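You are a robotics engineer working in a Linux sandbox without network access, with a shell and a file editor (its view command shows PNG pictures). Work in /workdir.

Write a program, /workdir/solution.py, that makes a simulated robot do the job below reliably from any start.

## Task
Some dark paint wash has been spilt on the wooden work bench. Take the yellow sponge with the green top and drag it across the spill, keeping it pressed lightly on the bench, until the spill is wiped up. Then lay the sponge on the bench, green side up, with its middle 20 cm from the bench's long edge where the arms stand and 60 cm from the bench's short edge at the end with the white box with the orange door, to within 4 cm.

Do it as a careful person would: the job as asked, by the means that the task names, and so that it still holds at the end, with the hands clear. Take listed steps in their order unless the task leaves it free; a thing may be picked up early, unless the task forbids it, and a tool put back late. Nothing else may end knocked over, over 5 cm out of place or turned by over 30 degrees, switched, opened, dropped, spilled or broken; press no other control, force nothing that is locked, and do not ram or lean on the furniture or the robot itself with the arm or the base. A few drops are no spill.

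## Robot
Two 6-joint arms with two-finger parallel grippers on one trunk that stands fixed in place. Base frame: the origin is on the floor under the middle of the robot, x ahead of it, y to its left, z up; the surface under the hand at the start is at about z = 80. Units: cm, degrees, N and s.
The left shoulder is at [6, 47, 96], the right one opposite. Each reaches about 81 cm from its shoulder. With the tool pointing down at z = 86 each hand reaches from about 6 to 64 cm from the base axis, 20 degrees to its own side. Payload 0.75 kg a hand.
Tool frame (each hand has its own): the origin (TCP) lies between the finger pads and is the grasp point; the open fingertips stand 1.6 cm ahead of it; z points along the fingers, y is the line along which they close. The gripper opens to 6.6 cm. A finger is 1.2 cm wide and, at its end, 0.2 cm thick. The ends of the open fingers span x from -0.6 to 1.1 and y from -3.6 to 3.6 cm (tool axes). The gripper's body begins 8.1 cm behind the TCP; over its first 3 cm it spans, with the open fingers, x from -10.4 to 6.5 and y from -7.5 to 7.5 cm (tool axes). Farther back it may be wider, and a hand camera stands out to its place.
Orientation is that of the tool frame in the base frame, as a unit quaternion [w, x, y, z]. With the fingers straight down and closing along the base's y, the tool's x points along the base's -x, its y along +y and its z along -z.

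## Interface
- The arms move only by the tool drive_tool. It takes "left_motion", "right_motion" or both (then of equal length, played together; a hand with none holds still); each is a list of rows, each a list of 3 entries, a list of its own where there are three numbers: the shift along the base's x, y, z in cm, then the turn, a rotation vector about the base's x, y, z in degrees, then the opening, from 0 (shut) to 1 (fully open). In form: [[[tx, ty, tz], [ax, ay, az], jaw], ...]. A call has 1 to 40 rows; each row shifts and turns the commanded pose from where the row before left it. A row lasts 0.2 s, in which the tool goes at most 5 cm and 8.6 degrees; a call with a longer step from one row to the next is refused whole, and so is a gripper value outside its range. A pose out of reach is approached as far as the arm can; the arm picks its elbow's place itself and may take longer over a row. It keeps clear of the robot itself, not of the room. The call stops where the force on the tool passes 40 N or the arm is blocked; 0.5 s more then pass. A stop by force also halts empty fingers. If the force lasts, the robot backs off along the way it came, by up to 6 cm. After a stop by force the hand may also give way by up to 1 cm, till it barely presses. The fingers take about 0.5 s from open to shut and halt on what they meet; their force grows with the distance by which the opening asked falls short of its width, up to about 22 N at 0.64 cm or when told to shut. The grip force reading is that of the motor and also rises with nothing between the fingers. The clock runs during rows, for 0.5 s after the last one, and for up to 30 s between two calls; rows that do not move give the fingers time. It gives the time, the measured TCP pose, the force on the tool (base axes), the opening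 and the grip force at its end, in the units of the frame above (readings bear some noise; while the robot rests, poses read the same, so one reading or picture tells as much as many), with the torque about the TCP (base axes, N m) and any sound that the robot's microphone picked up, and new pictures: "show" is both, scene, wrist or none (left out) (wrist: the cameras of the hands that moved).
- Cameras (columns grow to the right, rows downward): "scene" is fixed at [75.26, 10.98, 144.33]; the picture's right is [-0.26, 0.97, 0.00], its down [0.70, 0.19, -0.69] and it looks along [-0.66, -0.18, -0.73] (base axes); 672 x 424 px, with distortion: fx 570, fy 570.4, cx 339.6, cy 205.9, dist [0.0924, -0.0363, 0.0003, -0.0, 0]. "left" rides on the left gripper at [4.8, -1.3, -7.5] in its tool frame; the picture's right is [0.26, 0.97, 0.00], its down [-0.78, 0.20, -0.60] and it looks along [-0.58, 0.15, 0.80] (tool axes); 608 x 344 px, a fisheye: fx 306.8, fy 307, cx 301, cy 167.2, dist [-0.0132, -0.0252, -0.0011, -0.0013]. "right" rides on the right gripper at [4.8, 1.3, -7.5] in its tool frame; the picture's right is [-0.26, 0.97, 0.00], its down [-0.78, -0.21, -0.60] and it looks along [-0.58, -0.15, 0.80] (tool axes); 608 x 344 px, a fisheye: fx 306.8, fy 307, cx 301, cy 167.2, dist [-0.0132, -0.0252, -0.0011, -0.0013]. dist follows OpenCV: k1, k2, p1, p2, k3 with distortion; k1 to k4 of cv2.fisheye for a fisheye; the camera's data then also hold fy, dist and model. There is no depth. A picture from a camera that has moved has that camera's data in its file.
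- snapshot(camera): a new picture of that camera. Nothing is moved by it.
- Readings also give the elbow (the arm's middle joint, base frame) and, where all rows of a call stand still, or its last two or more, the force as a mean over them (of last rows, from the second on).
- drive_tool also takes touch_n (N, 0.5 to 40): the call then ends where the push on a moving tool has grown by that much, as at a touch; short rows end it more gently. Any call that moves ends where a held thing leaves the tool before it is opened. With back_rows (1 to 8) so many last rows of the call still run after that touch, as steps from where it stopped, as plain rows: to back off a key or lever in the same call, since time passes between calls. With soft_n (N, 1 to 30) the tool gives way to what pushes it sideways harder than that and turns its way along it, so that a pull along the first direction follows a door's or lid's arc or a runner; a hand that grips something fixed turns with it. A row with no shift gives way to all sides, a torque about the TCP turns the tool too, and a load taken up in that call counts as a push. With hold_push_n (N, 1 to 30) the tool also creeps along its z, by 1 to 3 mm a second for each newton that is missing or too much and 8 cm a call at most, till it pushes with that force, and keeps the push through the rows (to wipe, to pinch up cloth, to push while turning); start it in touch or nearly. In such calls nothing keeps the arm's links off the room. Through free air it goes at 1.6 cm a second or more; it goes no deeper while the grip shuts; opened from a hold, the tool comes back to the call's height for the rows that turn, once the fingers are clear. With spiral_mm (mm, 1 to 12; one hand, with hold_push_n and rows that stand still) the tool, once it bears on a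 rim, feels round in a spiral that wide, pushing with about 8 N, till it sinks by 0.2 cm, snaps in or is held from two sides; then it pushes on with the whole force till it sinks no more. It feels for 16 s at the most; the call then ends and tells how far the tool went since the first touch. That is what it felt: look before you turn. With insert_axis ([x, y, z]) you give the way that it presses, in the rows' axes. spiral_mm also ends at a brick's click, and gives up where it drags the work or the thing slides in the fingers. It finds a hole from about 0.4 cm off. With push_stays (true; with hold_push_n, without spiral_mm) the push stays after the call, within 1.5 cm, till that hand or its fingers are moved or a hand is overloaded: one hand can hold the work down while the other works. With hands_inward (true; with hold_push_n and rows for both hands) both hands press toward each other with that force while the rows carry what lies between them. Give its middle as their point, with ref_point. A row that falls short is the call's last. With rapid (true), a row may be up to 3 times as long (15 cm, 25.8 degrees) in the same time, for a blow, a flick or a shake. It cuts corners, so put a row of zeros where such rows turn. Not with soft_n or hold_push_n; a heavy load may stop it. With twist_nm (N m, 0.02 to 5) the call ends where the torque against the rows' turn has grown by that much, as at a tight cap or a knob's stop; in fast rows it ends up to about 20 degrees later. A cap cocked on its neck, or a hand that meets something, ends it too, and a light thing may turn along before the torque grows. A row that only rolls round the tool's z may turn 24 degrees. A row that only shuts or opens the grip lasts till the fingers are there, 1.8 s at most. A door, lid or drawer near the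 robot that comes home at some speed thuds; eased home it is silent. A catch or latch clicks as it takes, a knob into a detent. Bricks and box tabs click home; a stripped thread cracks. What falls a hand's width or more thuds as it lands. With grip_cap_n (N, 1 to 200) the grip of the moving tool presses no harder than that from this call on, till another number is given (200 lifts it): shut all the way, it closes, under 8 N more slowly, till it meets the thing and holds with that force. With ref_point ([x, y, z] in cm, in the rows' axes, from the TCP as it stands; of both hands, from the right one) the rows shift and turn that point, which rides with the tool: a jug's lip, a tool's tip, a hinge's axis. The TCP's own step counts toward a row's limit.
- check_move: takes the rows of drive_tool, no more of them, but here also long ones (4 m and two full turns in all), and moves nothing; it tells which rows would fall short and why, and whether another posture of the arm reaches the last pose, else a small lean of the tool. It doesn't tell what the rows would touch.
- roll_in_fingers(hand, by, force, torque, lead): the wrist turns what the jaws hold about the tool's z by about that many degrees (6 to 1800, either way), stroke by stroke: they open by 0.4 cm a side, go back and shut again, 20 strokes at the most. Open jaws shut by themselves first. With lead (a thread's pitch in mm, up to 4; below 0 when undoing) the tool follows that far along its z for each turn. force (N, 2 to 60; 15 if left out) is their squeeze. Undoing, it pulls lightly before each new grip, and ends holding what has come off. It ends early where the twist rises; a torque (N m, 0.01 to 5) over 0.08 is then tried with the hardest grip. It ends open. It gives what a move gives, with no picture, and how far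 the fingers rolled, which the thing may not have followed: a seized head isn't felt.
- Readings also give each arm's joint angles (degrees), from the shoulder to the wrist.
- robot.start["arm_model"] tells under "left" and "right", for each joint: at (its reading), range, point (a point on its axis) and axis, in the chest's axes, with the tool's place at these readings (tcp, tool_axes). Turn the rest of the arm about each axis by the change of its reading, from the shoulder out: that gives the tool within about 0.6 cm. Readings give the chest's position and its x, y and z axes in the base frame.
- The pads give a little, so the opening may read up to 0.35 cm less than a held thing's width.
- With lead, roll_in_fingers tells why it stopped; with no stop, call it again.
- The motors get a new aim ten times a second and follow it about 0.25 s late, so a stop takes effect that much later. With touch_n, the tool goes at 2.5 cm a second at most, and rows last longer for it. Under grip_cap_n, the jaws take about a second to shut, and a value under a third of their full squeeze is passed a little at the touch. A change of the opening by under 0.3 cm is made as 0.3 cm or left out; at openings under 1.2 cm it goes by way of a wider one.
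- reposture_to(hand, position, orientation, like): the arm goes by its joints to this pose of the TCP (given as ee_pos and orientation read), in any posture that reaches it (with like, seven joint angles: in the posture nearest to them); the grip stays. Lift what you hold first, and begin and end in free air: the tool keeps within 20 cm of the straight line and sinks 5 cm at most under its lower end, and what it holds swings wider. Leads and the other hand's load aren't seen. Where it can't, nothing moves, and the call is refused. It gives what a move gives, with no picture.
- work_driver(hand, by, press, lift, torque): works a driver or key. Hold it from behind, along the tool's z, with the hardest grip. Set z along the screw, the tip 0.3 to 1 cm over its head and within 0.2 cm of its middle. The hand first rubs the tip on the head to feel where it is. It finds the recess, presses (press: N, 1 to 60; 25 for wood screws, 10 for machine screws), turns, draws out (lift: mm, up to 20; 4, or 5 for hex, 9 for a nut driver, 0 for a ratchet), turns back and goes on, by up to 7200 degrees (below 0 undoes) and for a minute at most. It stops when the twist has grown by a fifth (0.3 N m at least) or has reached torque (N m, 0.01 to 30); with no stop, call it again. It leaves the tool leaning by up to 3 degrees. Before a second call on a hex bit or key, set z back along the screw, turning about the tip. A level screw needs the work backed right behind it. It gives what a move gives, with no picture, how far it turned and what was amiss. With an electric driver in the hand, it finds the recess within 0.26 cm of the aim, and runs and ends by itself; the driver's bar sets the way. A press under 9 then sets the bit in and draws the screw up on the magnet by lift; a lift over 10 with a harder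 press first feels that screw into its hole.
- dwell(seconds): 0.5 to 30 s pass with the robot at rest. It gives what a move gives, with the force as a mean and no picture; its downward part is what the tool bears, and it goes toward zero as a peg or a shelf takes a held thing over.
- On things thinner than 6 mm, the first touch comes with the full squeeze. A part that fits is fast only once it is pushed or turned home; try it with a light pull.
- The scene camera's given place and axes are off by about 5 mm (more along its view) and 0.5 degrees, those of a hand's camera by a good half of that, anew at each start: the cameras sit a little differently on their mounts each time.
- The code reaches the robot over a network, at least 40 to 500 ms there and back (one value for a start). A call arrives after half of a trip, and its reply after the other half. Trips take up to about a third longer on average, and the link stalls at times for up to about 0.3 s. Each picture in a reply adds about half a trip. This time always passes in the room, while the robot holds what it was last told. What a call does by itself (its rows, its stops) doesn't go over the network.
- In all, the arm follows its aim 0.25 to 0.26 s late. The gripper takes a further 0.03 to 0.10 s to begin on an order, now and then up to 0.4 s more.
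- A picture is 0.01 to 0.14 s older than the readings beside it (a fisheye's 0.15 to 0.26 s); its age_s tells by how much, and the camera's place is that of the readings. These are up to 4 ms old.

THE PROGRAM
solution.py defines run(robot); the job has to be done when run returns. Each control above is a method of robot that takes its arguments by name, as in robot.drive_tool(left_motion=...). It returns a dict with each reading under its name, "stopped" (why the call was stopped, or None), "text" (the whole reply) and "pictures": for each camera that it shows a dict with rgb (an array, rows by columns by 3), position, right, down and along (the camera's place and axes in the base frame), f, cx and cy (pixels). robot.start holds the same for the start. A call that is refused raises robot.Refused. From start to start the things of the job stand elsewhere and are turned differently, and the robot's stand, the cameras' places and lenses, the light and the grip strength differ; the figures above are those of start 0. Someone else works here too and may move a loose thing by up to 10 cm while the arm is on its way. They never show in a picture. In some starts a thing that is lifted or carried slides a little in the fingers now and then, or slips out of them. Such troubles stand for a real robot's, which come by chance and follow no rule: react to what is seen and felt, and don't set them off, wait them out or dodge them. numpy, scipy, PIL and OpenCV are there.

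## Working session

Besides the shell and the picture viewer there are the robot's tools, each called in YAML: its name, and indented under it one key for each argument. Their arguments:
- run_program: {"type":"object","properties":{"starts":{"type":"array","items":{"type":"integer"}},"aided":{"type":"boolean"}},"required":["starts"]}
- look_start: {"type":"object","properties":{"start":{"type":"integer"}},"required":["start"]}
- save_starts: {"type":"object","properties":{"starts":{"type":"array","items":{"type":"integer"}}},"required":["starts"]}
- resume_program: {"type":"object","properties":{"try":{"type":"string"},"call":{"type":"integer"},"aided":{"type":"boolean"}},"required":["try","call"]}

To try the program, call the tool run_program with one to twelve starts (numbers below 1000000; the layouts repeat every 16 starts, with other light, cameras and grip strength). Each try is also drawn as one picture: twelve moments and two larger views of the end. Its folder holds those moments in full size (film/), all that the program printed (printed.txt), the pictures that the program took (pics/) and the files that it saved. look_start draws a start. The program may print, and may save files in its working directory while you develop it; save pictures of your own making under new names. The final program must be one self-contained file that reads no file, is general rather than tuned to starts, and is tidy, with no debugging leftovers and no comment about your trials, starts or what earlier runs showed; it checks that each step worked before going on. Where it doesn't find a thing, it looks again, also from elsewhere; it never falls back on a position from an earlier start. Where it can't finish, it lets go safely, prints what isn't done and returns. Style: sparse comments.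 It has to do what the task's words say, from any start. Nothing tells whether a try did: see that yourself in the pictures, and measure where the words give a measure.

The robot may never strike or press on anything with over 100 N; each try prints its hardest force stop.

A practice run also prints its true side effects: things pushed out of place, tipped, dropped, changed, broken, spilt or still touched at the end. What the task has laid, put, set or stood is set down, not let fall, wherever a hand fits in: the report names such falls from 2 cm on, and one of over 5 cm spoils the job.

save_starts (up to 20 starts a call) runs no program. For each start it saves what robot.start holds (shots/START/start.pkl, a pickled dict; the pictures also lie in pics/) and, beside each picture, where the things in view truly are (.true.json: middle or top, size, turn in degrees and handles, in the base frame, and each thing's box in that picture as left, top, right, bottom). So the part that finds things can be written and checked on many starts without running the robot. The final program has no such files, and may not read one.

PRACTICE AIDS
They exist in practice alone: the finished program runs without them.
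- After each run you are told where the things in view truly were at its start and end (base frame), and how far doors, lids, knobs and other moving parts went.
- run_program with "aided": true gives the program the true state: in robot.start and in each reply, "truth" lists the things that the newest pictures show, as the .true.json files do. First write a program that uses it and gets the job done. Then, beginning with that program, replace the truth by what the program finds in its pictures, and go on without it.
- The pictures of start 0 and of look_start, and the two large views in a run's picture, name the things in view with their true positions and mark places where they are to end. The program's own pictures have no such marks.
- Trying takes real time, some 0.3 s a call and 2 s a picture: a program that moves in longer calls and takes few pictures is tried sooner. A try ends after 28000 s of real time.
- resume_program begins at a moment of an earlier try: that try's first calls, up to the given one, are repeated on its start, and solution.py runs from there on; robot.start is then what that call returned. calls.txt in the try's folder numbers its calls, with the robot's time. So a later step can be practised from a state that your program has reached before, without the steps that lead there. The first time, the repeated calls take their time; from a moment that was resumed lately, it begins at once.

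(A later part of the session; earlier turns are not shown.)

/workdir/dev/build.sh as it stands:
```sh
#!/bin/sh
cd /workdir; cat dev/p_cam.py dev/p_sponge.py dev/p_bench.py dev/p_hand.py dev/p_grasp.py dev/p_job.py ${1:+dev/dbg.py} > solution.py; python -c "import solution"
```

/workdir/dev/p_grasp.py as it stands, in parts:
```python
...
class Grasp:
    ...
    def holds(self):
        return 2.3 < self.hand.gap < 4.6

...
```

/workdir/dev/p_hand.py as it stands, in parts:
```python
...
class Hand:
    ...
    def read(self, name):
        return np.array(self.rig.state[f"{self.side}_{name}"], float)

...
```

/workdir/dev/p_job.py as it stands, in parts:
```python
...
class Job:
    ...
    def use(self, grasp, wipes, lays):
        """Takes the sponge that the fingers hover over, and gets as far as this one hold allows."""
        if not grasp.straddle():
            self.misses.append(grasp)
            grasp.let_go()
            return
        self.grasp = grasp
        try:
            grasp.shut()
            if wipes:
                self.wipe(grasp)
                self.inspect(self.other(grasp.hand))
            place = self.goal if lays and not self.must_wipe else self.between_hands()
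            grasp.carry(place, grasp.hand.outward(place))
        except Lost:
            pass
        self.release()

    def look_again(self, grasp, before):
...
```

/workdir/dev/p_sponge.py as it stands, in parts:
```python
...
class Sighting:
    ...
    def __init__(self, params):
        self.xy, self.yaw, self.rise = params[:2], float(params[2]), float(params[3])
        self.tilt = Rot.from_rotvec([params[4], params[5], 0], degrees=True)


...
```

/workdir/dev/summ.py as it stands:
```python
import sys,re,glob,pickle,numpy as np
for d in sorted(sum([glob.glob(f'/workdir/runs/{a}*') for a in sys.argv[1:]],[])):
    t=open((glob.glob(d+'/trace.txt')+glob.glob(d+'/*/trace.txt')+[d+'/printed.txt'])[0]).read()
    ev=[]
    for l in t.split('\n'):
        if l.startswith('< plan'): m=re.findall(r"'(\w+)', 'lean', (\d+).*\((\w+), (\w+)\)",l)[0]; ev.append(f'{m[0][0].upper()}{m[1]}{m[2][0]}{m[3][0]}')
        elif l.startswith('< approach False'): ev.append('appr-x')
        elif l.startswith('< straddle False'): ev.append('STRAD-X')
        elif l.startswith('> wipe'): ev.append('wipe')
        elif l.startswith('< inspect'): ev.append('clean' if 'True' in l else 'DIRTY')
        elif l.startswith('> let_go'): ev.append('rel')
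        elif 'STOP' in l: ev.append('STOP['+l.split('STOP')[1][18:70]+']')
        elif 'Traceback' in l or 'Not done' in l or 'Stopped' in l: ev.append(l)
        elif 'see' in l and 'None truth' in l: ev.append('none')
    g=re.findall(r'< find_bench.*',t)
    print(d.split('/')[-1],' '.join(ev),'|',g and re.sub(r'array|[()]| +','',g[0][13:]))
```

run_program:
  starts: [8,10,11,12,13,14,15,9]
  aided: true

```text
start 8: the program ran to its end; ended at 112 s after 77 calls; force stops 0; side effects: none; picture: runs/012_start8/film.png
truly, at the start (base frame, cm): sponge middle [45.3, 21.7, 81.6], turned 99.0 degrees; bench front strip top [40.0, 70.0, 80.0], turned -90.0 degrees; miniature cushion middle [56.0, 27.5, 80.4], turned -86.0 degrees; miniature cushion middle [55.4, 37.4, 80.4], turned -122.0 degrees; miniature cushion middle [58.8, 31.6, 80.4], turned -55.0 degrees; miniature log middle [57.9, 21.0, 80.7], turned -90.0 degrees; miniature cushion middle [58.2, 40.8, 80.4], turned -78.0 degrees; miniature log middle [58.8, 19.8, 80.7], turned -90.0 degrees; miniature log middle [58.2, 17.9, 80.7], turned -90.0 degrees; log dish middle [58.5, 18.5, 80.7], turned -90.0 degrees; miniature potted palm middle [63.0, 35.0, 81.1], turned -70.0 degrees; miniature book middle [63.0, 29.0, 80.2], turned -105.0 degrees; miniature book middle [63.0, 23.6, 80.2], turned -55.0 degrees; miniature book middle [63.6, 26.3, 80.2], turned -80.0 degrees; white brick panel middle [59.5, 4.0, 80.5], turned -88.0 degrees; grey brick panel middle [60.0, -9.5, 80.5], turned -93.0 degrees
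truly, at the end (base frame, cm): sponge middle [46.3, 15.3, 81.6], turned 145.0 degrees; miniature cushion middle [55.4, 37.4, 80.4], turned -122.0 degrees; miniature cushion middle [56.0, 27.5, 80.4], turned -86.0 degrees; mixing cup middle [60.0, -39.0, 82.5], turned -90.0 degrees; stirring stick middle [57.5, -26.0, 80.1], turned -84.0 degrees; miniature cushion middle [58.8, 31.6, 80.4], turned -55.0 degrees; miniature potted palm middle [63.0, 35.0, 81.1], turned -70.0 degrees; miniature log middle [58.2, 17.9, 80.7], turned -90.0 degrees; log dish middle [58.5, 18.5, 80.7], turned -90.0 degrees; miniature book middle [63.0, 29.0, 80.2], turned -105.0 degrees; miniature log middle [59.1, 16.2, 80.7], turned -90.0 degrees; blue glue brush middle [63.1, -21.8, 80.4], turned -92.0 degrees; miniature console table middle [69.0, 40.0, 81.8], turned -88.0 degrees
truly, parts that move: miniature lamp switch slides from 0 (shut) to 4 (open) mm: 0 at the start, 0 to 0 on the way, 0 at the end
The spill is wiped up.
The sponge lies at its place.

start 10: the program ran to its end; ended at 106 s after 87 calls; force stops 0; side effects: none; picture: runs/012_start10/film.png
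truly, at the start (base frame, cm): sponge middle [28.7, 5.8, 81.6], turned 12.0 degrees; bench front strip top [35.0, 60.0, 80.0], turned -90.0 degrees; miniature cushion middle [51.0, 17.5, 80.4], turned -86.0 degrees; miniature log middle [52.9, 11.0, 80.7], turned -90.0 degrees; miniature log middle [53.2, 7.9, 80.7], turned -90.0 degrees; miniature log middle [53.8, 9.8, 80.7], turned -90.0 degrees; log dish middle [53.5, 8.5, 80.7], turned -90.0 degrees; miniature cushion middle [50.4, 27.4, 80.4], turned -122.0 degrees; miniature log middle [54.1, 6.2, 80.7], turned -90.0 degrees; miniature cushion middle [53.8, 21.6, 80.4], turned -55.0 degrees; miniature book middle [58.0, 13.6, 80.2], turned -55.0 degrees; miniature book middle [58.0, 19.0, 80.2], turned -105.0 degrees; grey brick panel middle [55.0, -19.5, 80.5], turned -93.0 degrees; miniature book middle [58.6, 16.3, 80.2], turned -80.0 degrees; miniature cushion middle [53.2, 30.8, 80.4], turned -78.0 degrees; miniature potted palm middle [58.0, 25.0, 81.1], turned -70.0 degrees
truly, at the end (base frame, cm): sponge middle [40.4, 4.8, 81.6], turned -48.0 degrees; bench front strip top [35.0, 60.0, 80.0], turned -90.0 degrees; stirring stick middle [52.5, -36.0, 80.1], turned -84.0 degrees; miniature cushion middle [50.4, 27.4, 80.4], turned -122.0 degrees; mixing cup middle [55.0, -49.0, 82.5], turned -90.0 degrees; miniature cushion middle [53.2, 30.8, 80.4], turned -78.0 degrees; blue glue brush middle [58.1, -31.8, 80.4], turned -92.0 degrees; miniature cushion middle [53.8, 21.6, 80.4], turned -55.0 degrees; miniature cushion middle [51.0, 17.5, 80.4], turned -86.0 degrees; grey brick panel middle [55.0, -19.5, 80.5], turned -93.0 degrees; miniature potted palm middle [58.0, 25.0, 81.1], turned -70.0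 degrees; red paint brush middle [61.4, -31.3, 80.4], turned -86.0 degrees; miniature console table middle [64.0, 30.0, 81.8], turned -88.0 degrees; miniature book middle [58.0, 19.0, 80.2], turned -105.0 degrees; brush water jar middle [66.0, -45.0, 84.2], turned -90.0 degrees; miniature log middle [52.9, 11.0, 80.7], turned -90.0 degrees
The spill is wiped up.
The sponge lies at its place.

start 11: the program ran to its end; ended at 24 s after 21 calls; force stops 0; side effects: sponge was laid on the spill, not wiped over it; picture: runs/012_start11/film.png
truly, at the start (base frame, cm): sponge middle [29.4, 13.6, 81.6], turned -8.0 degrees; bench front strip top [35.0, 65.0, 80.0], turned -90.0 degrees; white brick panel middle [54.5, -1.0, 80.5], turned -88.0 degrees; grey brick panel middle [55.0, -14.5, 80.5], turned -93.0 degrees; miniature cushion middle [51.0, 22.5, 80.4], turned -86.0 degrees; miniature cushion middle [50.4, 32.4, 80.4], turned -122.0 degrees; miniature cushion middle [53.8, 26.6, 80.4], turned -55.0 degrees; miniature log middle [52.9, 16.0, 80.7], turned -90.0 degrees; miniature log middle [53.8, 14.8, 80.7], turned -90.0 degrees; miniature log middle [53.2, 12.9, 80.7], turned -90.0 degrees; log dish middle [53.5, 13.5, 80.7], turned -90.0 degrees; miniature cushion middle [53.2, 35.8, 80.4], turned -78.0 degrees; miniature log middle [54.1, 11.2, 80.7], turned -90.0 degrees; miniature potted palm middle [58.0, 30.0, 81.1], turned -70.0 degrees; miniature book middle [58.0, 24.0, 80.2], turned -105.0 degrees; miniature book middle [58.0, 18.6, 80.2], turned -55.0 degrees
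truly, at the end (base frame, cm): sponge middle [27.4, 4.0, 81.6], turned -11.0 degrees; bench front strip top [35.0, 65.0, 80.0], turned -90.0 degrees; miniature cushion middle [50.4, 32.4, 80.4], turned -122.0 degrees; stirring stick middle [52.5, -31.0, 80.1], turned -84.0 degrees; mixing cup middle [55.0, -44.0, 82.5], turned -90.0 degrees; miniature cushion middle [51.0, 22.5, 80.4], turned -86.0 degrees; miniature cushion middle [53.8, 26.6, 80.4], turned -55.0 degrees; blue glue brush middle [58.1, -26.8, 80.4], turned -92.0 degrees; miniature log middle [52.9, 16.0, 80.7], turned -90.0 degrees; miniature book middle [58.0, 24.0, 80.2], turned -105.0 degrees; miniature console table middle [64.0, 35.0, 81.8], turned -88.0 degrees; miniature log middle [53.8, 14.8, 80.7], turned -90.0 degrees; miniature book middle [58.6, 21.3, 80.2], turned -80.0 degrees; red paint brush middle [61.4, -26.3, 80.4], turned -86.0 degrees; log dish middle [53.5, 13.5, 80.7], turned -90.0 degrees; miniature log middle [53.2, 12.9, 80.7], turned -90.0 degrees
Traceback (most recent call last):
  File "solution.py", line 848, in run
    try: _run(robot)
         ~~~~^^^^^^^
  File "solution.py", line 778, in run
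    job.work()
    ~~~~~~~~^^
  File "solution.py", line 768, in work
    seen = self.look_again(grasp, seen)
  File "solution.py", line 751, in look_again
    if np.linalg.norm(seen.xy - before.xy) < 2:
                      ~~~~~~~~^~~~~~~~~~~
TypeError: unsupported operand type(s) for -: 'list' and 'list'
Traceback (most recent call last):
  File "solution.py", line 848, in run
    try: _run(robot)
         ~~~~^^^^^^^
  File "solution.py", line 778, in run
    job.work()
    ~~~~~~~~^^
  File "solution.py", line 768, in work
    seen = self.look_again(grasp, seen)
  File "solution.py", line 751, in look_again
    if np.linalg.norm(seen.xy - before.xy) < 2:
                      ~~~~~~~~^~~~~~~~~~~
TypeError: unsupported operand type(s) for -: 'list' and 'list'

start 12: the program ran to its end; ended at 107 s after 77 calls; force stops 0; side effects: none; picture: runs/012_start12/film.png
truly, at the start (base frame, cm): sponge middle [41.0, 13.0, 81.6], turned -26.0 degrees; bench front strip top [35.0, 65.0, 80.0], turned -90.0 degrees; miniature cushion middle [51.0, 22.5, 80.4], turned -86.0 degrees; miniature cushion middle [50.4, 32.4, 80.4], turned -122.0 degrees; miniature log middle [52.9, 16.0, 80.7], turned -90.0 degrees; miniature cushion middle [53.8, 26.6, 80.4], turned -55.0 degrees; grey brick panel middle [55.0, -14.5, 80.5], turned -93.0 degrees; white brick panel middle [54.5, -1.0, 80.5], turned -88.0 degrees; miniature log middle [53.8, 14.8, 80.7], turned -90.0 degrees; miniature log middle [53.2, 12.9, 80.7], turned -90.0 degrees; log dish middle [53.5, 13.5, 80.7], turned -90.0 degrees; miniature log middle [54.1, 11.2, 80.7], turned -90.0 degrees; miniature cushion middle [53.2, 35.8, 80.4], turned -78.0 degrees; miniature potted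 palm middle [58.0, 30.0, 81.1], turned -70.0 degrees; miniature book middle [58.0, 24.0, 80.2], turned -105.0 degrees; miniature book middle [58.0, 18.6, 80.2], turned -55.0 degrees
truly, at the end (base frame, cm): sponge middle [41.9, 10.5, 81.6], turned -47.0 degrees; miniature cushion middle [50.4, 32.4, 80.4], turned -122.0 degrees; stirring stick middle [52.5, -31.0, 80.1], turned -84.0 degrees; mixing cup middle [55.0, -44.0, 82.5], turned -90.0 degrees; miniature cushion middle [53.2, 35.8, 80.4], turned -78.0 degrees; miniature cushion middle [51.0, 22.5, 80.4], turned -86.0 degrees; miniature cushion middle [53.8, 26.6, 80.4], turned -55.0 degrees; miniature potted palm middle [58.0, 30.0, 81.1], turned -70.0 degrees; blue glue brush middle [58.1, -26.8, 80.4], turned -92.0 degrees; miniature log middle [52.9, 16.0, 80.7], turned -90.0 degrees; miniature book middle [58.0, 24.0, 80.2], turned -105.0 degrees; red paint brush middle [61.4, -26.3, 80.4], turned -86.0 degrees; miniature console table middle [64.0, 35.0, 81.8], turned -88.0 degrees; miniature log middle [53.8, 14.8, 80.7], turned -90.0 degrees; grey brick panel middle [55.0, -14.5, 80.5], turned -93.0 degrees; miniature book middle [58.6, 21.3, 80.2], turned -80.0 degrees
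The spill is wiped up.
The sponge lies at its place.

start 13: the program ran to its end; ended at 23 s after 21 calls; force stops 0; side effects: sponge was laid on the spill, not wiped over it; picture: runs/012_start13/film.png
truly, at the start (base frame, cm): sponge middle [36.6, 12.4, 81.6], turned -44.0 degrees; bench front strip top [35.0, 65.0, 80.0], turned -90.0 degrees; white brick panel middle [54.5, -1.0, 80.5], turned -88.0 degrees; grey brick panel middle [55.0, -14.5, 80.5], turned -93.0 degrees; miniature log middle [54.1, 11.2, 80.7], turned -90.0 degrees; miniature log middle [53.2, 12.9, 80.7], turned -90.0 degrees; log dish middle [53.5, 13.5, 80.7], turned -90.0 degrees; miniature log middle [53.8, 14.8, 80.7], turned -90.0 degrees; miniature log middle [52.9, 16.0, 80.7], turned -90.0 degrees; stirring stick middle [52.5, -31.0, 80.1], turned -84.0 degrees; blue glue brush middle [58.1, -26.8, 80.4], turned -92.0 degrees; plywood floor panel middle [66.5, -4.0, 80.4], turned -89.0 degrees; miniature cushion middle [51.0, 22.5, 80.4], turned -86.0 degrees; red paint brush middle [61.4, -26.3, 80.4], turned -86.0 degrees; grey paint pot lid middle [69.5, -15.0, 85.3], turned -90.0 degrees; miniature book middle [58.0, 18.6, 80.2], turned -55.0 degrees
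truly, at the end (base frame, cm): sponge middle [31.0, 9.2, 81.6], turned -42.0 degrees; bench front strip top [35.0, 65.0, 80.0], turned -90.0 degrees; miniature cushion middle [50.4, 32.4, 80.4], turned -122.0 degrees; stirring stick middle [52.5, -31.0, 80.1], turned -84.0 degrees; miniature cushion middle [53.2, 35.8, 80.4], turned -78.0 degrees; mixing cup middle [55.0, -44.0, 82.5], turned -90.0 degrees; miniature cushion middle [51.0, 22.5, 80.4], turned -86.0 degrees; miniature cushion middle [53.8, 26.6, 80.4], turned -55.0 degrees; miniature potted palm middle [58.0, 30.0, 81.1], turned -70.0 degrees; blue glue brush middle [58.1, -26.8, 80.4], turned -92.0 degrees; miniature log middle [52.9, 16.0, 80.7], turned -90.0 degrees; miniature book middle [58.0, 24.0, 80.2], turned -105.0 degrees; miniature console table middle [64.0, 35.0, 81.8], turned -88.0 degrees; miniature log middle [53.8, 14.8, 80.7], turned -90.0 degrees; miniature book middle [58.6, 21.3, 80.2], turned -80.0 degrees; red paint brush middle [61.4, -26.3, 80.4], turned -86.0 degrees
Traceback (most recent call last):
  File "solution.py", line 848, in run
    try: _run(robot)
         ~~~~^^^^^^^
  File "solution.py", line 778, in run
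    job.work()
    ~~~~~~~~^^
  File "solution.py", line 768, in work
    seen = self.look_again(grasp, seen)
  File "solution.py", line 751, in look_again
    if np.linalg.norm(seen.xy - before.xy) < 2:
                      ~~~~~~~~^~~~~~~~~~~
TypeError: unsupported operand type(s) for -: 'list' and 'list'
Traceback (most recent call last):
  File "solution.py", line 848, in run
    try: _run(robot)
         ~~~~^^^^^^^
  File "solution.py", line 778, in run
    job.work()
    ~~~~~~~~^^
  File "solution.py", line 768, in work
    seen = self.look_again(grasp, seen)
  File "solution.py", line 751, in look_again
    if np.linalg.norm(seen.xy - before.xy) < 2:
                      ~~~~~~~~^~~~~~~~~~~
TypeError: unsupported operand type(s) for -: 'list' and 'list'

start 14: the program ran to its end; ended at 112 s after 78 calls; force stops 0; side effects: none; picture: runs/012_start14/film.png
truly, at the start (base frame, cm): sponge middle [44.0, 10.3, 81.6], turned -164.0 degrees; bench front strip top [35.0, 65.0, 80.0], turned -90.0 degrees; miniature cushion middle [51.0, 22.5, 80.4], turned -86.0 degrees; miniature log middle [52.9, 16.0, 80.7], turned -90.0 degrees; miniature log middle [53.2, 12.9, 80.7], turned -90.0 degrees; miniature log middle [53.8, 14.8, 80.7], turned -90.0 degrees; log dish middle [53.5, 13.5, 80.7], turned -90.0 degrees; miniature cushion middle [50.4, 32.4, 80.4], turned -122.0 degrees; miniature log middle [54.1, 11.2, 80.7], turned -90.0 degrees; miniature cushion middle [53.8, 26.6, 80.4], turned -55.0 degrees; grey brick panel middle [55.0, -14.5, 80.5], turned -93.0 degrees; white brick panel middle [54.5, -1.0, 80.5], turned -88.0 degrees; miniature book middle [58.0, 18.6, 80.2], turned -55.0 degrees; miniature book middle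 [58.0, 24.0, 80.2], turned -105.0 degrees; miniature book middle [58.6, 21.3, 80.2], turned -80.0 degrees; miniature cushion middle [53.2, 35.8, 80.4], turned -78.0 degrees
truly, at the end (base frame, cm): sponge middle [42.2, 10.2, 81.6], turned 136.0 degrees; stirring stick middle [52.5, -31.0, 80.1], turned -84.0 degrees; mixing cup middle [55.0, -44.0, 82.5], turned -90.0 degrees; miniature cushion middle [51.0, 22.5, 80.4], turned -86.0 degrees; miniature cushion middle [53.8, 26.6, 80.4], turned -55.0 degrees; miniature potted palm middle [58.0, 30.0, 81.1], turned -70.0 degrees; blue glue brush middle [58.1, -26.8, 80.4], turned -92.0 degrees; miniature log middle [52.9, 16.0, 80.7], turned -90.0 degrees; miniature book middle [58.0, 24.0, 80.2], turned -105.0 degrees; miniature console table middle [64.0, 35.0, 81.8], turned -88.0 degrees; red paint brush middle [61.4, -26.3, 80.4], turned -86.0 degrees; miniature log middle [53.8, 14.8, 80.7], turned -90.0 degrees; grey brick panel middle [55.0, -14.5, 80.5], turned -93.0 degrees; miniature book middle [58.6, 21.3, 80.2], turned -80.0 degrees; log dish middle [53.5, 13.5, 80.7], turned -90.0 degrees; miniature log middle [53.2, 12.9, 80.7], turned -90.0 degrees
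The spill is wiped up.
The sponge lies at its place.

start 15: the program ran to its end; ended at 97 s after 76 calls; force stops 0; side effects: none; picture: runs/012_start15/film.png
truly, at the start (base frame, cm): sponge middle [34.5, 11.6, 81.6], turned -10.0 degrees; bench front strip top [35.0, 65.0, 80.0], turned -90.0 degrees; grey brick panel middle [55.0, -14.5, 80.5], turned -93.0 degrees; white brick panel middle [54.5, -1.0, 80.5], turned -88.0 degrees; miniature cushion middle [51.0, 22.5, 80.4], turned -86.0 degrees; miniature log middle [52.9, 16.0, 80.7], turned -90.0 degrees; miniature log middle [53.2, 12.9, 80.7], turned -90.0 degrees; miniature log middle [53.8, 14.8, 80.7], turned -90.0 degrees; log dish middle [53.5, 13.5, 80.7], turned -90.0 degrees; miniature log middle [54.1, 11.2, 80.7], turned -90.0 degrees; stirring stick middle [52.5, -31.0, 80.1], turned -84.0 degrees; miniature cushion middle [53.8, 26.6, 80.4], turned -55.0 degrees; blue glue brush middle [58.1, -26.8, 80.4], turned -92.0 degrees; miniature cushion middle [50.4, 32.4, 80.4], turned -122.0 degrees; miniature book middle [58.0, 18.6, 80.2], turned -55.0 degrees; miniature book middle [58.6, 21.3, 80.2], turned -80.0 degrees
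truly, at the end (base frame, cm): sponge middle [41.4, 9.2, 81.6], turned -49.0 degrees; bench front strip top [35.0, 65.0, 80.0], turned -90.0 degrees; miniature cushion middle [50.4, 32.4, 80.4], turned -122.0 degrees; stirring stick middle [52.5, -31.0, 80.1], turned -84.0 degrees; miniature cushion middle [53.2, 35.8, 80.4], turned -78.0 degrees; mixing cup middle [55.0, -44.0, 82.5], turned -90.0 degrees; miniature cushion middle [51.0, 22.5, 80.4], turned -86.0 degrees; miniature cushion middle [53.8, 26.6, 80.4], turned -55.0 degrees; miniature potted palm middle [58.0, 30.0, 81.1], turned -70.0 degrees; blue glue brush middle [58.1, -26.8, 80.4], turned -92.0 degrees; miniature book middle [58.0, 24.0, 80.2], turned -105.0 degrees; miniature log middle [52.9, 16.0, 80.7], turned -90.0 degrees; miniature console table middle [64.0, 35.0, 81.8], turned -88.0 degrees; red paint brush middle [61.4, -26.3, 80.4], turned -86.0 degrees; miniature log middle [53.8, 14.8, 80.7], turned -90.0 degrees; grey brick panel middle [55.0, -14.5, 80.5], turned -93.0 degrees
The spill is wiped up.
The sponge lies at its place.

start 9: the program ran to its end; ended at 107 s after 77 calls; force stops 0; side effects: none; picture: runs/012_start9/film.png
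truly, at the start (base frame, cm): sponge middle [26.7, 18.0, 81.6], turned -158.0 degrees; bench front strip top [35.0, 65.0, 80.0], turned -90.0 degrees; miniature cushion middle [51.0, 22.5, 80.4], turned -86.0 degrees; white brick panel middle [54.5, -1.0, 80.5], turned -88.0 degrees; miniature log middle [52.9, 16.0, 80.7], turned -90.0 degrees; miniature log middle [53.8, 14.8, 80.7], turned -90.0 degrees; miniature log middle [53.2, 12.9, 80.7], turned -90.0 degrees; miniature cushion middle [50.4, 32.4, 80.4], turned -122.0 degrees; miniature cushion middle [53.8, 26.6, 80.4], turned -55.0 degrees; log dish middle [53.5, 13.5, 80.7], turned -90.0 degrees; grey brick panel middle [55.0, -14.5, 80.5], turned -93.0 degrees; miniature log middle [54.1, 11.2, 80.7], turned -90.0 degrees; miniature book middle [58.0, 18.6, 80.2], turned -55.0 degrees; miniature book middle [58.0, 24.0, 80.2], turned -105.0 degrees; miniature book middle [58.6, 21.3, 80.2], turned -80.0 degrees; miniature potted palm middle [58.0, 30.0, 81.1], turned -70.0 degrees
truly, at the end (base frame, cm): sponge middle [40.3, 8.5, 81.6], turned 129.0 degrees; bench front strip top [35.0, 65.0, 80.0], turned -90.0 degrees; miniature cushion middle [50.4, 32.4, 80.4], turned -122.0 degrees; stirring stick middle [52.5, -31.0, 80.1], turned -84.0 degrees; miniature cushion middle [53.2, 35.8, 80.4], turned -78.0 degrees; mixing cup middle [55.0, -44.0, 82.5], turned -90.0 degrees; miniature cushion middle [51.0, 22.5, 80.4], turned -86.0 degrees; miniature cushion middle [53.8, 26.6, 80.4], turned -55.0 degrees; miniature potted palm middle [58.0, 30.0, 81.1], turned -70.0 degrees; blue glue brush middle [58.1, -26.8, 80.4], turned -92.0 degrees; miniature log middle [52.9, 16.0, 80.7], turned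 -90.0 degrees; miniature book middle [58.0, 24.0, 80.2], turned -105.0 degrees; miniature console table middle [64.0, 35.0, 81.8], turned -88.0 degrees; miniature log middle [53.8, 14.8, 80.7], turned -90.0 degrees; red paint brush middle [61.4, -26.3, 80.4], turned -86.0 degrees; miniature book middle [58.6, 21.3, 80.2], turned -80.0 degrees
The spill is wiped up.
The sponge lies at its place.
```

```bash
cd /workdir; sed -i 's/self.xy, self.yaw, self.rise = params\[:2\],/self.xy, self.yaw, self.rise = np.array(params[:2]),/' dev/p_sponge.py; grep -n "self.xy, self.yaw" dev/p_sponge.py; ls runs/012_start11; python dev/summ.py 012 | cut -c1-200; for s in 11 13; do sed -n '/< find_spill/,/Traceback/p' runs/012_start$s/trace.txt | cut -c1-160; done
```

```text
74:        self.xy, self.yaw, self.rise = np.array(params[:2]), float(params[2]), float(params[3])
calls.txt
film
film.png
log.pkl
pics
printed.txt
solution.py
trace.txt
012_start10 R30TT appr-x L35TT wipe clean rel | [20.37,-55.72],[40.14,4.36]
012_start11 L30TT appr-x none Traceback (most recent call last): | [21.82,-50.29],[41.77,9.73]
012_start12 L30TT wipe clean rel | [21.59,-49.68],[41.42,10.38]
012_start13 L30TT appr-x none Traceback (most recent call last): | [20.79,-51.01],[40.71,9.02]
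012_start14 L30TT wipe clean rel | [21.26,-50.34],[41.61,9.54]
012_start15 L30TT wipe clean rel | [22.08,-50.],[41.82,10.08]
012_start8 L30TT wipe clean rel | [25.75,-45.25],[45.97,14.67]
012_start9 L30TT wipe clean rel | [19.2,-50.7],[40.37,8.89]
< find_spill (array([39.62, -7.33]), np.float64(51.9375))
  #11 see scene ([29.94, 13.34], 172.0, 0.01, [-0.0, 0.0]) truth ([29.4, 13.6, 81.6], -8.0, 0)
> plan at #11
< plan ('left', 'lean', 30, 'low', 1, 'yaw', -8, (True, True))
> approach at #11
    #12 15s l  d [ -3.3  -24.11  -7.26] p [25.48 14.5  92.9 ] [-8.1 30.6  0.4] F [-3.1, 10.1, -0.2] g 6.61 0.1 
    #13 16s l  d [ 0.17 -0.58 -0.01] p [25.56 13.85 92.89] [-8.5 30.3  0.3] F [-5.1, 12.1, 0.4] g 6.61 0.0 
  #14 see hand ([29.24, 14.71], -4.4, 0.3, [2.3, -2.8]) truth ([29.4, 13.6, 81.6], -8.0, 0)
  follow True toes [-2.24  4.39] [8.49 8.15] dyaw 4.0
    #15 18s l  d [ 2.37  2.54 -4.55] p [27.94 16.03 87.67] [ -2.9  26.5 -15.7] F [5.5, -12.2, -3.8] g 6.61 0.0 
    #16 19s l  d [-0.01  0.36  0.67] p [28.03 16.42 88.26] [ -3.8  27.3 -16.6] F [4.5, -13.1, -3.7] g 6.61 0.2 
  #17 see hand ([28.13, 4.86], 174.5, -0.21, [1.6, -1.0]) truth ([27.4, 4.0, 81.6], -11.0, 0)
  follow False toes [-14.28  -7.85] [2.36 4.07] dyaw -1.4
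< approach False
    #18 21s l  d [0.   0.   4.04] p [27.86 16.58 91.89] [ -4.   27.3 -16.6] F [-0.5, -0.2, -10.3] g 6.61 0.0 
  #19 see hand None truth ([27.4, 4.0, 81.6], -11.0, 0)
    #20 24s l  d [ 1.14 21.42  8.11] p [ 29.14  37.42 100.61] [ 0.3 -0.6 -1.1] F [0.0, -1.6, -8.2] g 6.61 0.0 
  #21 see scene ([27.87, 3.67], 168.9, 0.02, [-0.0, 0.1]) truth ([27.4, 4.0, 81.6], -11.0, 0)
Traceback (most recent call last):
< find_spill (array([38.75, -7.47]), np.float64(52.0625))
  #11 see scene ([36.29, 12.12], 136.3, -0.01, [-0.0, -0.0]) truth ([36.6, 12.4, 81.6], -44.0, 0)
> plan at #11
< plan ('left', 'lean', 30, 'low', 1, 'yaw', -44, (True, True))
> approach at #11
    #12 15s l  d [  4.28 -23.03  -7.21] p [32.77 15.74 92.98] [-43.8  30.   -0.6] F [-8.0, 11.2, -0.8] g 6.6 0.1 
    #13 16s l  d [ 0.37 -0.66 -0.09] p [33.14 15.01 92.82] [-43.8  30.3   0.1] F [-7.8, 11.4, 0.2] g 6.6 0.1 
  #14 see hand ([36.98, 13.32], 139.6, 0.22, [0.3, -2.6]) truth ([36.6, 12.4, 81.6], -44.0, 0)
  follow True toes [-2.17  4.48] [8.29 8.04] dyaw 3.4
    #15 18s l  d [ 3.77  0.44 -4.4 ] p [36.85 15.25 88.37] [-40.4  28.4 -15.5] F [-11.7, 8.4, 0.3] g 6.6 0.1 
  #16 see hand ([32.91, 10.47], 141.5, 0.04, [1.8, -2.0]) truth ([31.5, 9.5, 81.6], -43.0, 0)
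  follow False toes [-9.06 -2.57] [2.82 4.31] dyaw 2.0
< approach False
    #17 19s l  d [0.   0.   3.93] p [36.81 15.22 90.66] [-39.4  26.3 -16.2] F [-2.3, 1.1, -9.8] g 6.6 0.1 
    #18 20s l  d [0.   0.   1.64] p [36.9  15.18 92.35] [-39.7  26.3 -16.1] F [-2.4, -0.2, -10.6] g 6.6 0.2 
  #19 see hand None truth ([31.0, 9.2, 81.6], -42.0, 0)
    #20 23s l  d [-7.9  22.82  7.65] p [ 29.59  37.42 101.36] [-0.8  1.5  0.1] F [4.9, -3.1, -2.7] g 6.6 0.1 
  #21 see scene ([30.71, 8.85], 138.0, -0.02, [-0.0, -0.0]) truth ([31.0, 9.2, 81.6], -42.0, 0)
Traceback (most recent call last):
```

```bash
cd /workdir; sed -n '/< find_spill/,/< let_go/p' runs/012_start10/trace.txt | cut -c1-160 | grep -v "^> \|^< wipe"
```

```text
< find_spill (array([ 38.57, -11.19]), np.float64(61.75))
  #14 see scene ([28.35, 5.86], 11.7, -0.06, [-0.1, -0.1]) truth ([28.7, 5.8, 81.6], 12.0, 0)
< plan ('right', 'lean', 30, 'low', -1, 'yaw', 12, (True, True))
    #15 18s r  d [-5.15 42.39 -7.01] p [23.88  4.33 92.62] [11.5 30.6 -0.3] F [-2.6, -19.2, -0.8] g 6.59 0.1 
    #16 18s r  d [0.24 0.68 0.27] p [24.02  5.23 92.97] [12.  30.1  0.2] F [-3.3, -20.5, -2.9] g 6.59 0.0 
  #17 see hand ([28.65, 6.25], 13.3, -0.06, [0.5, -1.4]) truth ([28.7, 5.8, 81.6], 12.0, 0)
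  follow True toes [-3.25  3.41] [8.01 8.05] dyaw 1.3
    #18 20s r  d [ 3.59 -0.85 -4.27] p [27.6   4.29 86.9 ] [12.5 27.6 11.7] F [4.8, 18.4, -4.4] g 6.59 0.0 
    #19 20s r  d [0.01 0.09 1.8 ] p [27.61  4.45 88.58] [12.6 28.2 14.1] F [3.9, 18.7, -3.8] g 6.59 0.0 
  #20 see hand ([30.36, 11.16], 14.4, -0.05, [-0.4, -0.2]) truth ([30.7, 11.0, 81.6], 13.0, 0)
  follow False toes [-8.65 -2.18] [2.9  4.47] dyaw 1.8
< approach False
    #21 22s r  d [0.   0.   3.72] p [27.61  4.36 91.91] [12.6 28.2 14.1] F [-0.6, 0.1, -9.2] g 6.59 0.0 
  #22 see hand ([30.37, 11.26], 14.3, -0.24, [-0.1, -0.2]) truth ([30.7, 11.0, 81.6], 13.0, 0)
< plan ('left', 'lean', 35, 'low', 1, 'yaw', 14, (True, True))
    #23 25s r  d [  1.39 -42.36   8.09] p [ 29.29 -37.44 102.51] [-0.7  0.8  2. ] F [7.8, 5.1, -0.3] g 6.59 0.0 
    #24 27s l  d [ -3.71 -28.01  -7.27] p [25.22 10.37 92.94] [14.  35.3  0.5] F [-1.1, 13.8, -1.0] g 6.59 0.0 
  #25 see hand ([30.84, 9.87], 10.4, 0.07, [-1.2, 1.4]) truth ([30.7, 11.0, 81.6], 13.0, 0)
  follow True toes [-4.85  1.8 ] [8.12 8.16] dyaw -3.6
    #26 29s l  d [ 3.54  0.71 -4.4 ] p [28.6  10.83 87.88] [ 10.2  36.9 -11.8] F [2.8, -12.5, -4.0] g 6.59 0.1 
    #27 30s l  d [0.16 0.25 0.66] p [28.78 11.15 88.22] [ 10.2  36.8 -12.9] F [2.4, -14.0, -4.8] g 6.59 0.0 
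  #28 see hand ([30.45, 10.55], 10.0, -0.2, [-1.2, 2.1]) truth ([30.7, 11.0, 81.6], 13.0, 0)
  follow True toes [-3.73  2.74] [2.43 4.  ] dyaw -0.8
    #29 31s l  d [ 1.02  0.67 -1.41] p [29.79 11.7  87.67] [  9.2  37.3 -14.2] F [1.4, -8.7, 0.2] g 6.59 0.1 
    #30 31s l  d [ 0.01  0.12 -0.86] p [29.91 11.77 87.46] [  9.3  37.6 -14.3] F [-0.9, -1.7, 6.5] g 6.59 0.1 
  #31 see hand ([30.39, 10.52], 10.0, 0.03, [-1.4, 2.0]) truth ([30.7, 11.0, 81.6], 13.0, 0)
  follow True toes [-4.09  2.33] [1.81 3.59] dyaw 0.2
< approach True
    #32 33s l  d [-0.14 -0.18 -2.68] p [29.85 11.99 84.47] [  9.9  37.1 -12.3] F [-2.8, 10.1, 5.4] g 6.59 0.0 
  #33 see hand ([30.34, 10.44], 9.7, -0.02, [-1.5, 2.0]) truth ([30.7, 11.0, 81.6], 13.0, 0)
  follow True toes [-4.47  2.01] [-1.14  0.41] dyaw -0.7
    #34 35s l  d [ 0.01 -1.25  0.36] p [29.83 10.72 84.81] [  9.   37.3 -12.9] F [-1.9, 11.0, 2.3] g 6.59 0.2 
    #35 36s l  d [ 0.14 -0.62 -0.03] p [29.97 10.06 84.78] [  9.1  37.3 -11.8] F [-1.6, 13.0, 4.0] g 6.59 0.1 
    #36 37s l  d [ 0.08 -0.41 -0.2 ] p [30.01  9.66 84.59] [ 9.3 36.9 -8.1] F [-3.0, 12.4, 2.6] g 6.59 0.1 
    #37 38s l  d [ 0.11 -0.44 -0.23] p [30.17  9.21 84.27] [ 9.5 37.3 -3.8] F [-3.4, 14.0, 1.5] g 6.59 0.1 
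    #38 39s l  d [ 0.   -0.32 -0.14] p [30.16  8.93 84.17] [ 9.8 37.3 -0. ] F [-3.2, 14.4, 2.5] g 6.59 0.0 
  #39 see hand ([30.83, 9.04], 11.6, -0.16, [-1.8, 1.8]) truth ([31.0, 9.6, 81.6], 15.0, 0)
  follow True toes [-3.3   3.35] [-0.93 -0.75] dyaw 1.7
    #40 40s l  d [ 0.28 -0.11 -0.8 ] p [30.26  8.66 83.4 ] [11.  37.3  1.6] F [-4.5, 13.2, 2.7] g 6.59 0.1 
  #41 see hand ([30.94, 8.8], 11.5, -0.11, [-1.7, 1.6]) truth ([31.1, 9.4, 81.6], 15.0, 0)
  follow True toes [-3.33  3.33] [-1.55 -1.58] dyaw 0.5
    #42 42s l  d [ 0.29 -0.07 -0.33] p [30.53  8.69 83.02] [11.6 37.1  1.8] F [-5.1, 12.4, 3.7] g 6.59 0.1 
  #43 see hand ([30.95, 8.82], 191.6, -0.14, [-1.5, 1.6]) truth ([31.1, 9.4, 81.6], 15.0, 0)
  follow True toes [-3.31  3.35] [-1.94 -2.01] dyaw 0.0
< straddle True
    #44 44s l  d [0. 0. 0.] p [30.58  8.6  83.08] [11.9 36.8  1.7] F [-4.3, 12.7, 4.2] g 3.36 20.8 
< shut (None, 'ahead 0.44 lean 35.3 rest 83.02')
    #46 45s l  d [0.   0.   1.44] p [30.48  8.89 83.14] [11.5 36.5  3.1] F [0.5, 2.2, -6.0] g 3.3 19.8 
    #47 46s l  d [0.   0.   1.38] p [30.44  8.95 84.08] [11.7 36.2  3.7] F [-0.6, 0.2, -9.3] g 3.3 19.7 
    #48 47s l  d [ 0.   0.  -0.8] p [30.5   8.81 84.1 ] [11.9 36.4  3. ] F [0.7, -6.1, -3.0] g 3.3 19.4 
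    #49 48s l  d [-0.03 -7.43  0.  ] p [30.73  1.33 84.81] [12.  36.9  1.6] F [-3.7, 17.4, 2.2] g 3.3 19.4 
    #50 51s l  d [ -0.32 -13.74  -0.29] p [ 30.13 -12.47  84.19] [-60.9  34.1   1.6] F [-7.4, 18.7, 3.0] g 3.3 19.4 
    #51 55s lP d [0. 0. 0.] p [ 30.28 -12.83  83.38] [-61.1  35.2   1.6] F [-5.1, 14.4, 8.7] g 3.3 19.5 
    #52 57s lP d [0. 0. 0.] p [ 30.29 -12.85  83.37] [-61.1  35.2   1.6] F [-7.3, 17.7, 6.9] g 3.3 19.9 
    #53 60s lP d [11.77  6.96  0.  ] p [41.6  -6.12 82.94] [-61.1  34.8   1.3] F [-9.4, 6.8, 5.4] g 3.3 19.9 
    #54 61s lP d [ 2.67 -3.71  0.  ] p [44.61 -9.55 82.83] [-61.1  34.9   1.4] F [-15.4, 21.3, 6.4] g 3.3 20.0 
    #55 64s lP d [-11.99  -6.8    0.  ] p [ 33.57 -15.98  82.64] [-60.3  34.8   1.7] F [-8.1, 25.4, 5.8] g 3.33 20.2 
    #56 65s lP d [-0.95 -0.37  0.  ] p [ 33.09 -16.2   82.66] [-60.   35.    1.9] F [-2.5, 13.4, 6.0] g 3.33 20.6 
    #57 66s lP d [-2.68  3.79  0.  ] p [ 29.89 -13.11  82.58] [-60.7  35.5   1.7] F [8.9, -20.3, 4.9] g 3.3 20.1 
    #58 67s lP d [0.52 0.7  0.  ] p [ 29.68 -12.72  82.57] [-61.3  35.6   1.6] F [6.5, -22.5, 5.0] g 3.3 20.4 
    #59 69s lP d [12.38  6.83  0.  ] p [41.45 -5.75 82.1 ] [-61.4  35.1   1.5] F [-13.2, 14.5, 6.8] g 3.33 20.2 
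    #60 71s lP d [ 2.82 -4.08  0.  ] p [44.77 -9.42 81.99] [-60.9  34.8   1.4] F [-15.8, 21.4, 5.6] g 3.3 19.9 
    #61 73s lP d [-12.15  -6.93   0.  ] p [ 33.78 -16.    81.82] [-60.3  35.1   1.7] F [-6.4, 25.6, 6.9] g 3.33 19.9 
    #62 74s lP d [-1.16 -0.35  0.  ] p [ 32.89 -16.37  81.82] [-60.1  35.2   1.7] F [6.3, -4.5, 6.5] g 3.33 20.4 
    #63 75s l  d [0.  0.  1.5] p [ 32.56 -16.23  81.8 ] [-60.1  34.4   1.9] F [4.9, -4.2, 0.3] g 3.33 19.7 
    #64 76s l  d [0.   0.   1.52] p [ 32.08 -16.04  81.88] [-60.2  32.9   1.9] F [1.2, 1.2, -5.7] g 3.3 19.9 
    #65 77s l  d [0.   0.   1.44] p [ 31.6  -15.84  81.99] [-60.7  31.4   2.2] F [-0.2, -0.7, -8.4] g 3.3 19.3 
    #66 78s l  d [0.   0.   1.33] p [ 31.61 -15.98  83.32] [-60.7  31.4   2.2] F [1.6, -1.6, -8.6] g 3.3 19.4 
    #67 79s l  d [ 0.   0.  -0.8] p [ 31.62 -16.11  83.39] [-60.7  32.1   2. ] F [10.6, -30.2, -3.6] g 3.3 19.2 
    #68 82s l  d [ 6.68 23.26 -0.07] p [38.    6.66 84.48] [-51.3  35.4   1.7] F [8.9, -12.5, -6.4] g 3.3 19.8 
    #69 83s l  d [ 0.3   0.49 -1.16] p [38.4   7.07 84.42] [-51.3  35.8   2.2] F [4.7, -7.7, -0.3] g 3.3 19.5 
    #70 84s l  d [-0.1   0.08 -1.1 ] p [38.48  7.15 84.21] [-50.8  36.2   2.2] F [-0.7, 3.7, 3.8] g 3.3 19.4 
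    #72 86s r  d [ 2.54 21.79 -3.73] p [ 31.62 -16.11  98.94] [47.3  0.2  0.3] F [-9.5, -10.3, -5.5] g 6.59 0.1 
    #74 88s r  d [ -2.62 -21.89   1.06] p [ 29.38 -37.52  99.77] [ 1.1 -0.6 -0.3] F [11.0, 5.2, 0.7] g 6.59 0.1 
< inspect (True, np.float64(61.75))
    #75 89s l  d [ 1.4  -2.49 -0.76] p [39.78  5.03 83.12] [-51.   34.7   2.2] F [-7.9, 11.2, 1.9] g 3.3 19.7 
    #76 92s lP d [0. 0. 0.] p [39.94  4.8  82.13] [-51.   35.1   2.2] F [-3.9, 4.8, 7.9] g 3.3 19.8 
    #77 95s lP d [0. 0. 0.] p [39.95  4.78 82.12] [-51.   35.1   2.2] F [-4.1, 5.8, 8.5] g 3.3 19.2 
    #78 96s l  d [0. 0. 1.] p [39.85  4.85 82.02] [-50.9  34.6   2.1] F [-2.2, 2.9, -1.5] g 3.3 19.5 
    #79 98s l  d [0. 0. 0.] p [39.79  4.92 81.98] [-51.3  34.    2.4] F [-3.8, 4.7, -0.4] g 6.59 0.1 
    #80 99s l  d [0.  0.  1.5] p [39.44  5.25 81.9 ] [-51.3  32.3   2. ] F [-0.9, 0.8, -9.9] g 6.59 0.0 
    #81 100s l  d [0.   0.   1.58] p [39.4   5.25 83.4 ] [-51.3  32.3   2. ] F [-0.3, 0.2, -10.1] g 6.59 0.0 
  #82 see hand ([40.07, 4.55], 128.9, -0.05, [-1.0, 2.4]) truth ([40.4, 4.9, 81.6], -48.0, 0)
    #83 102s l  d [0.   0.   1.48] p [39.47  5.15 84.91] [-51.2  32.2   2.1] F [0.7, -0.1, -9.6] g 6.59 0.0 
  #84 see hand ([40.06, 4.53], 128.9, -0.06, [-1.1, 2.3]) truth ([40.4, 4.8, 81.6], -48.0, 0)
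    #85 103s l  d [0.   0.   7.39] p [39.7   4.83 92.29] [-51.2  32.2   2.1] F [0.1, 0.1, -9.6] g 6.59 0.0 
< let_go None
```

```bash
cd /workdir; python - <<'EOF'
s=open('dev/p_job.py').read()
s=s.replace('''        except Lost:
            pass
''','''        except Lost:
            if grasp.holds():
                self.misses.append(grasp)
''')
open('dev/p_job.py','w').write(s)
EOF
sh dev/build.sh dbg
```

```text
(no output)
```

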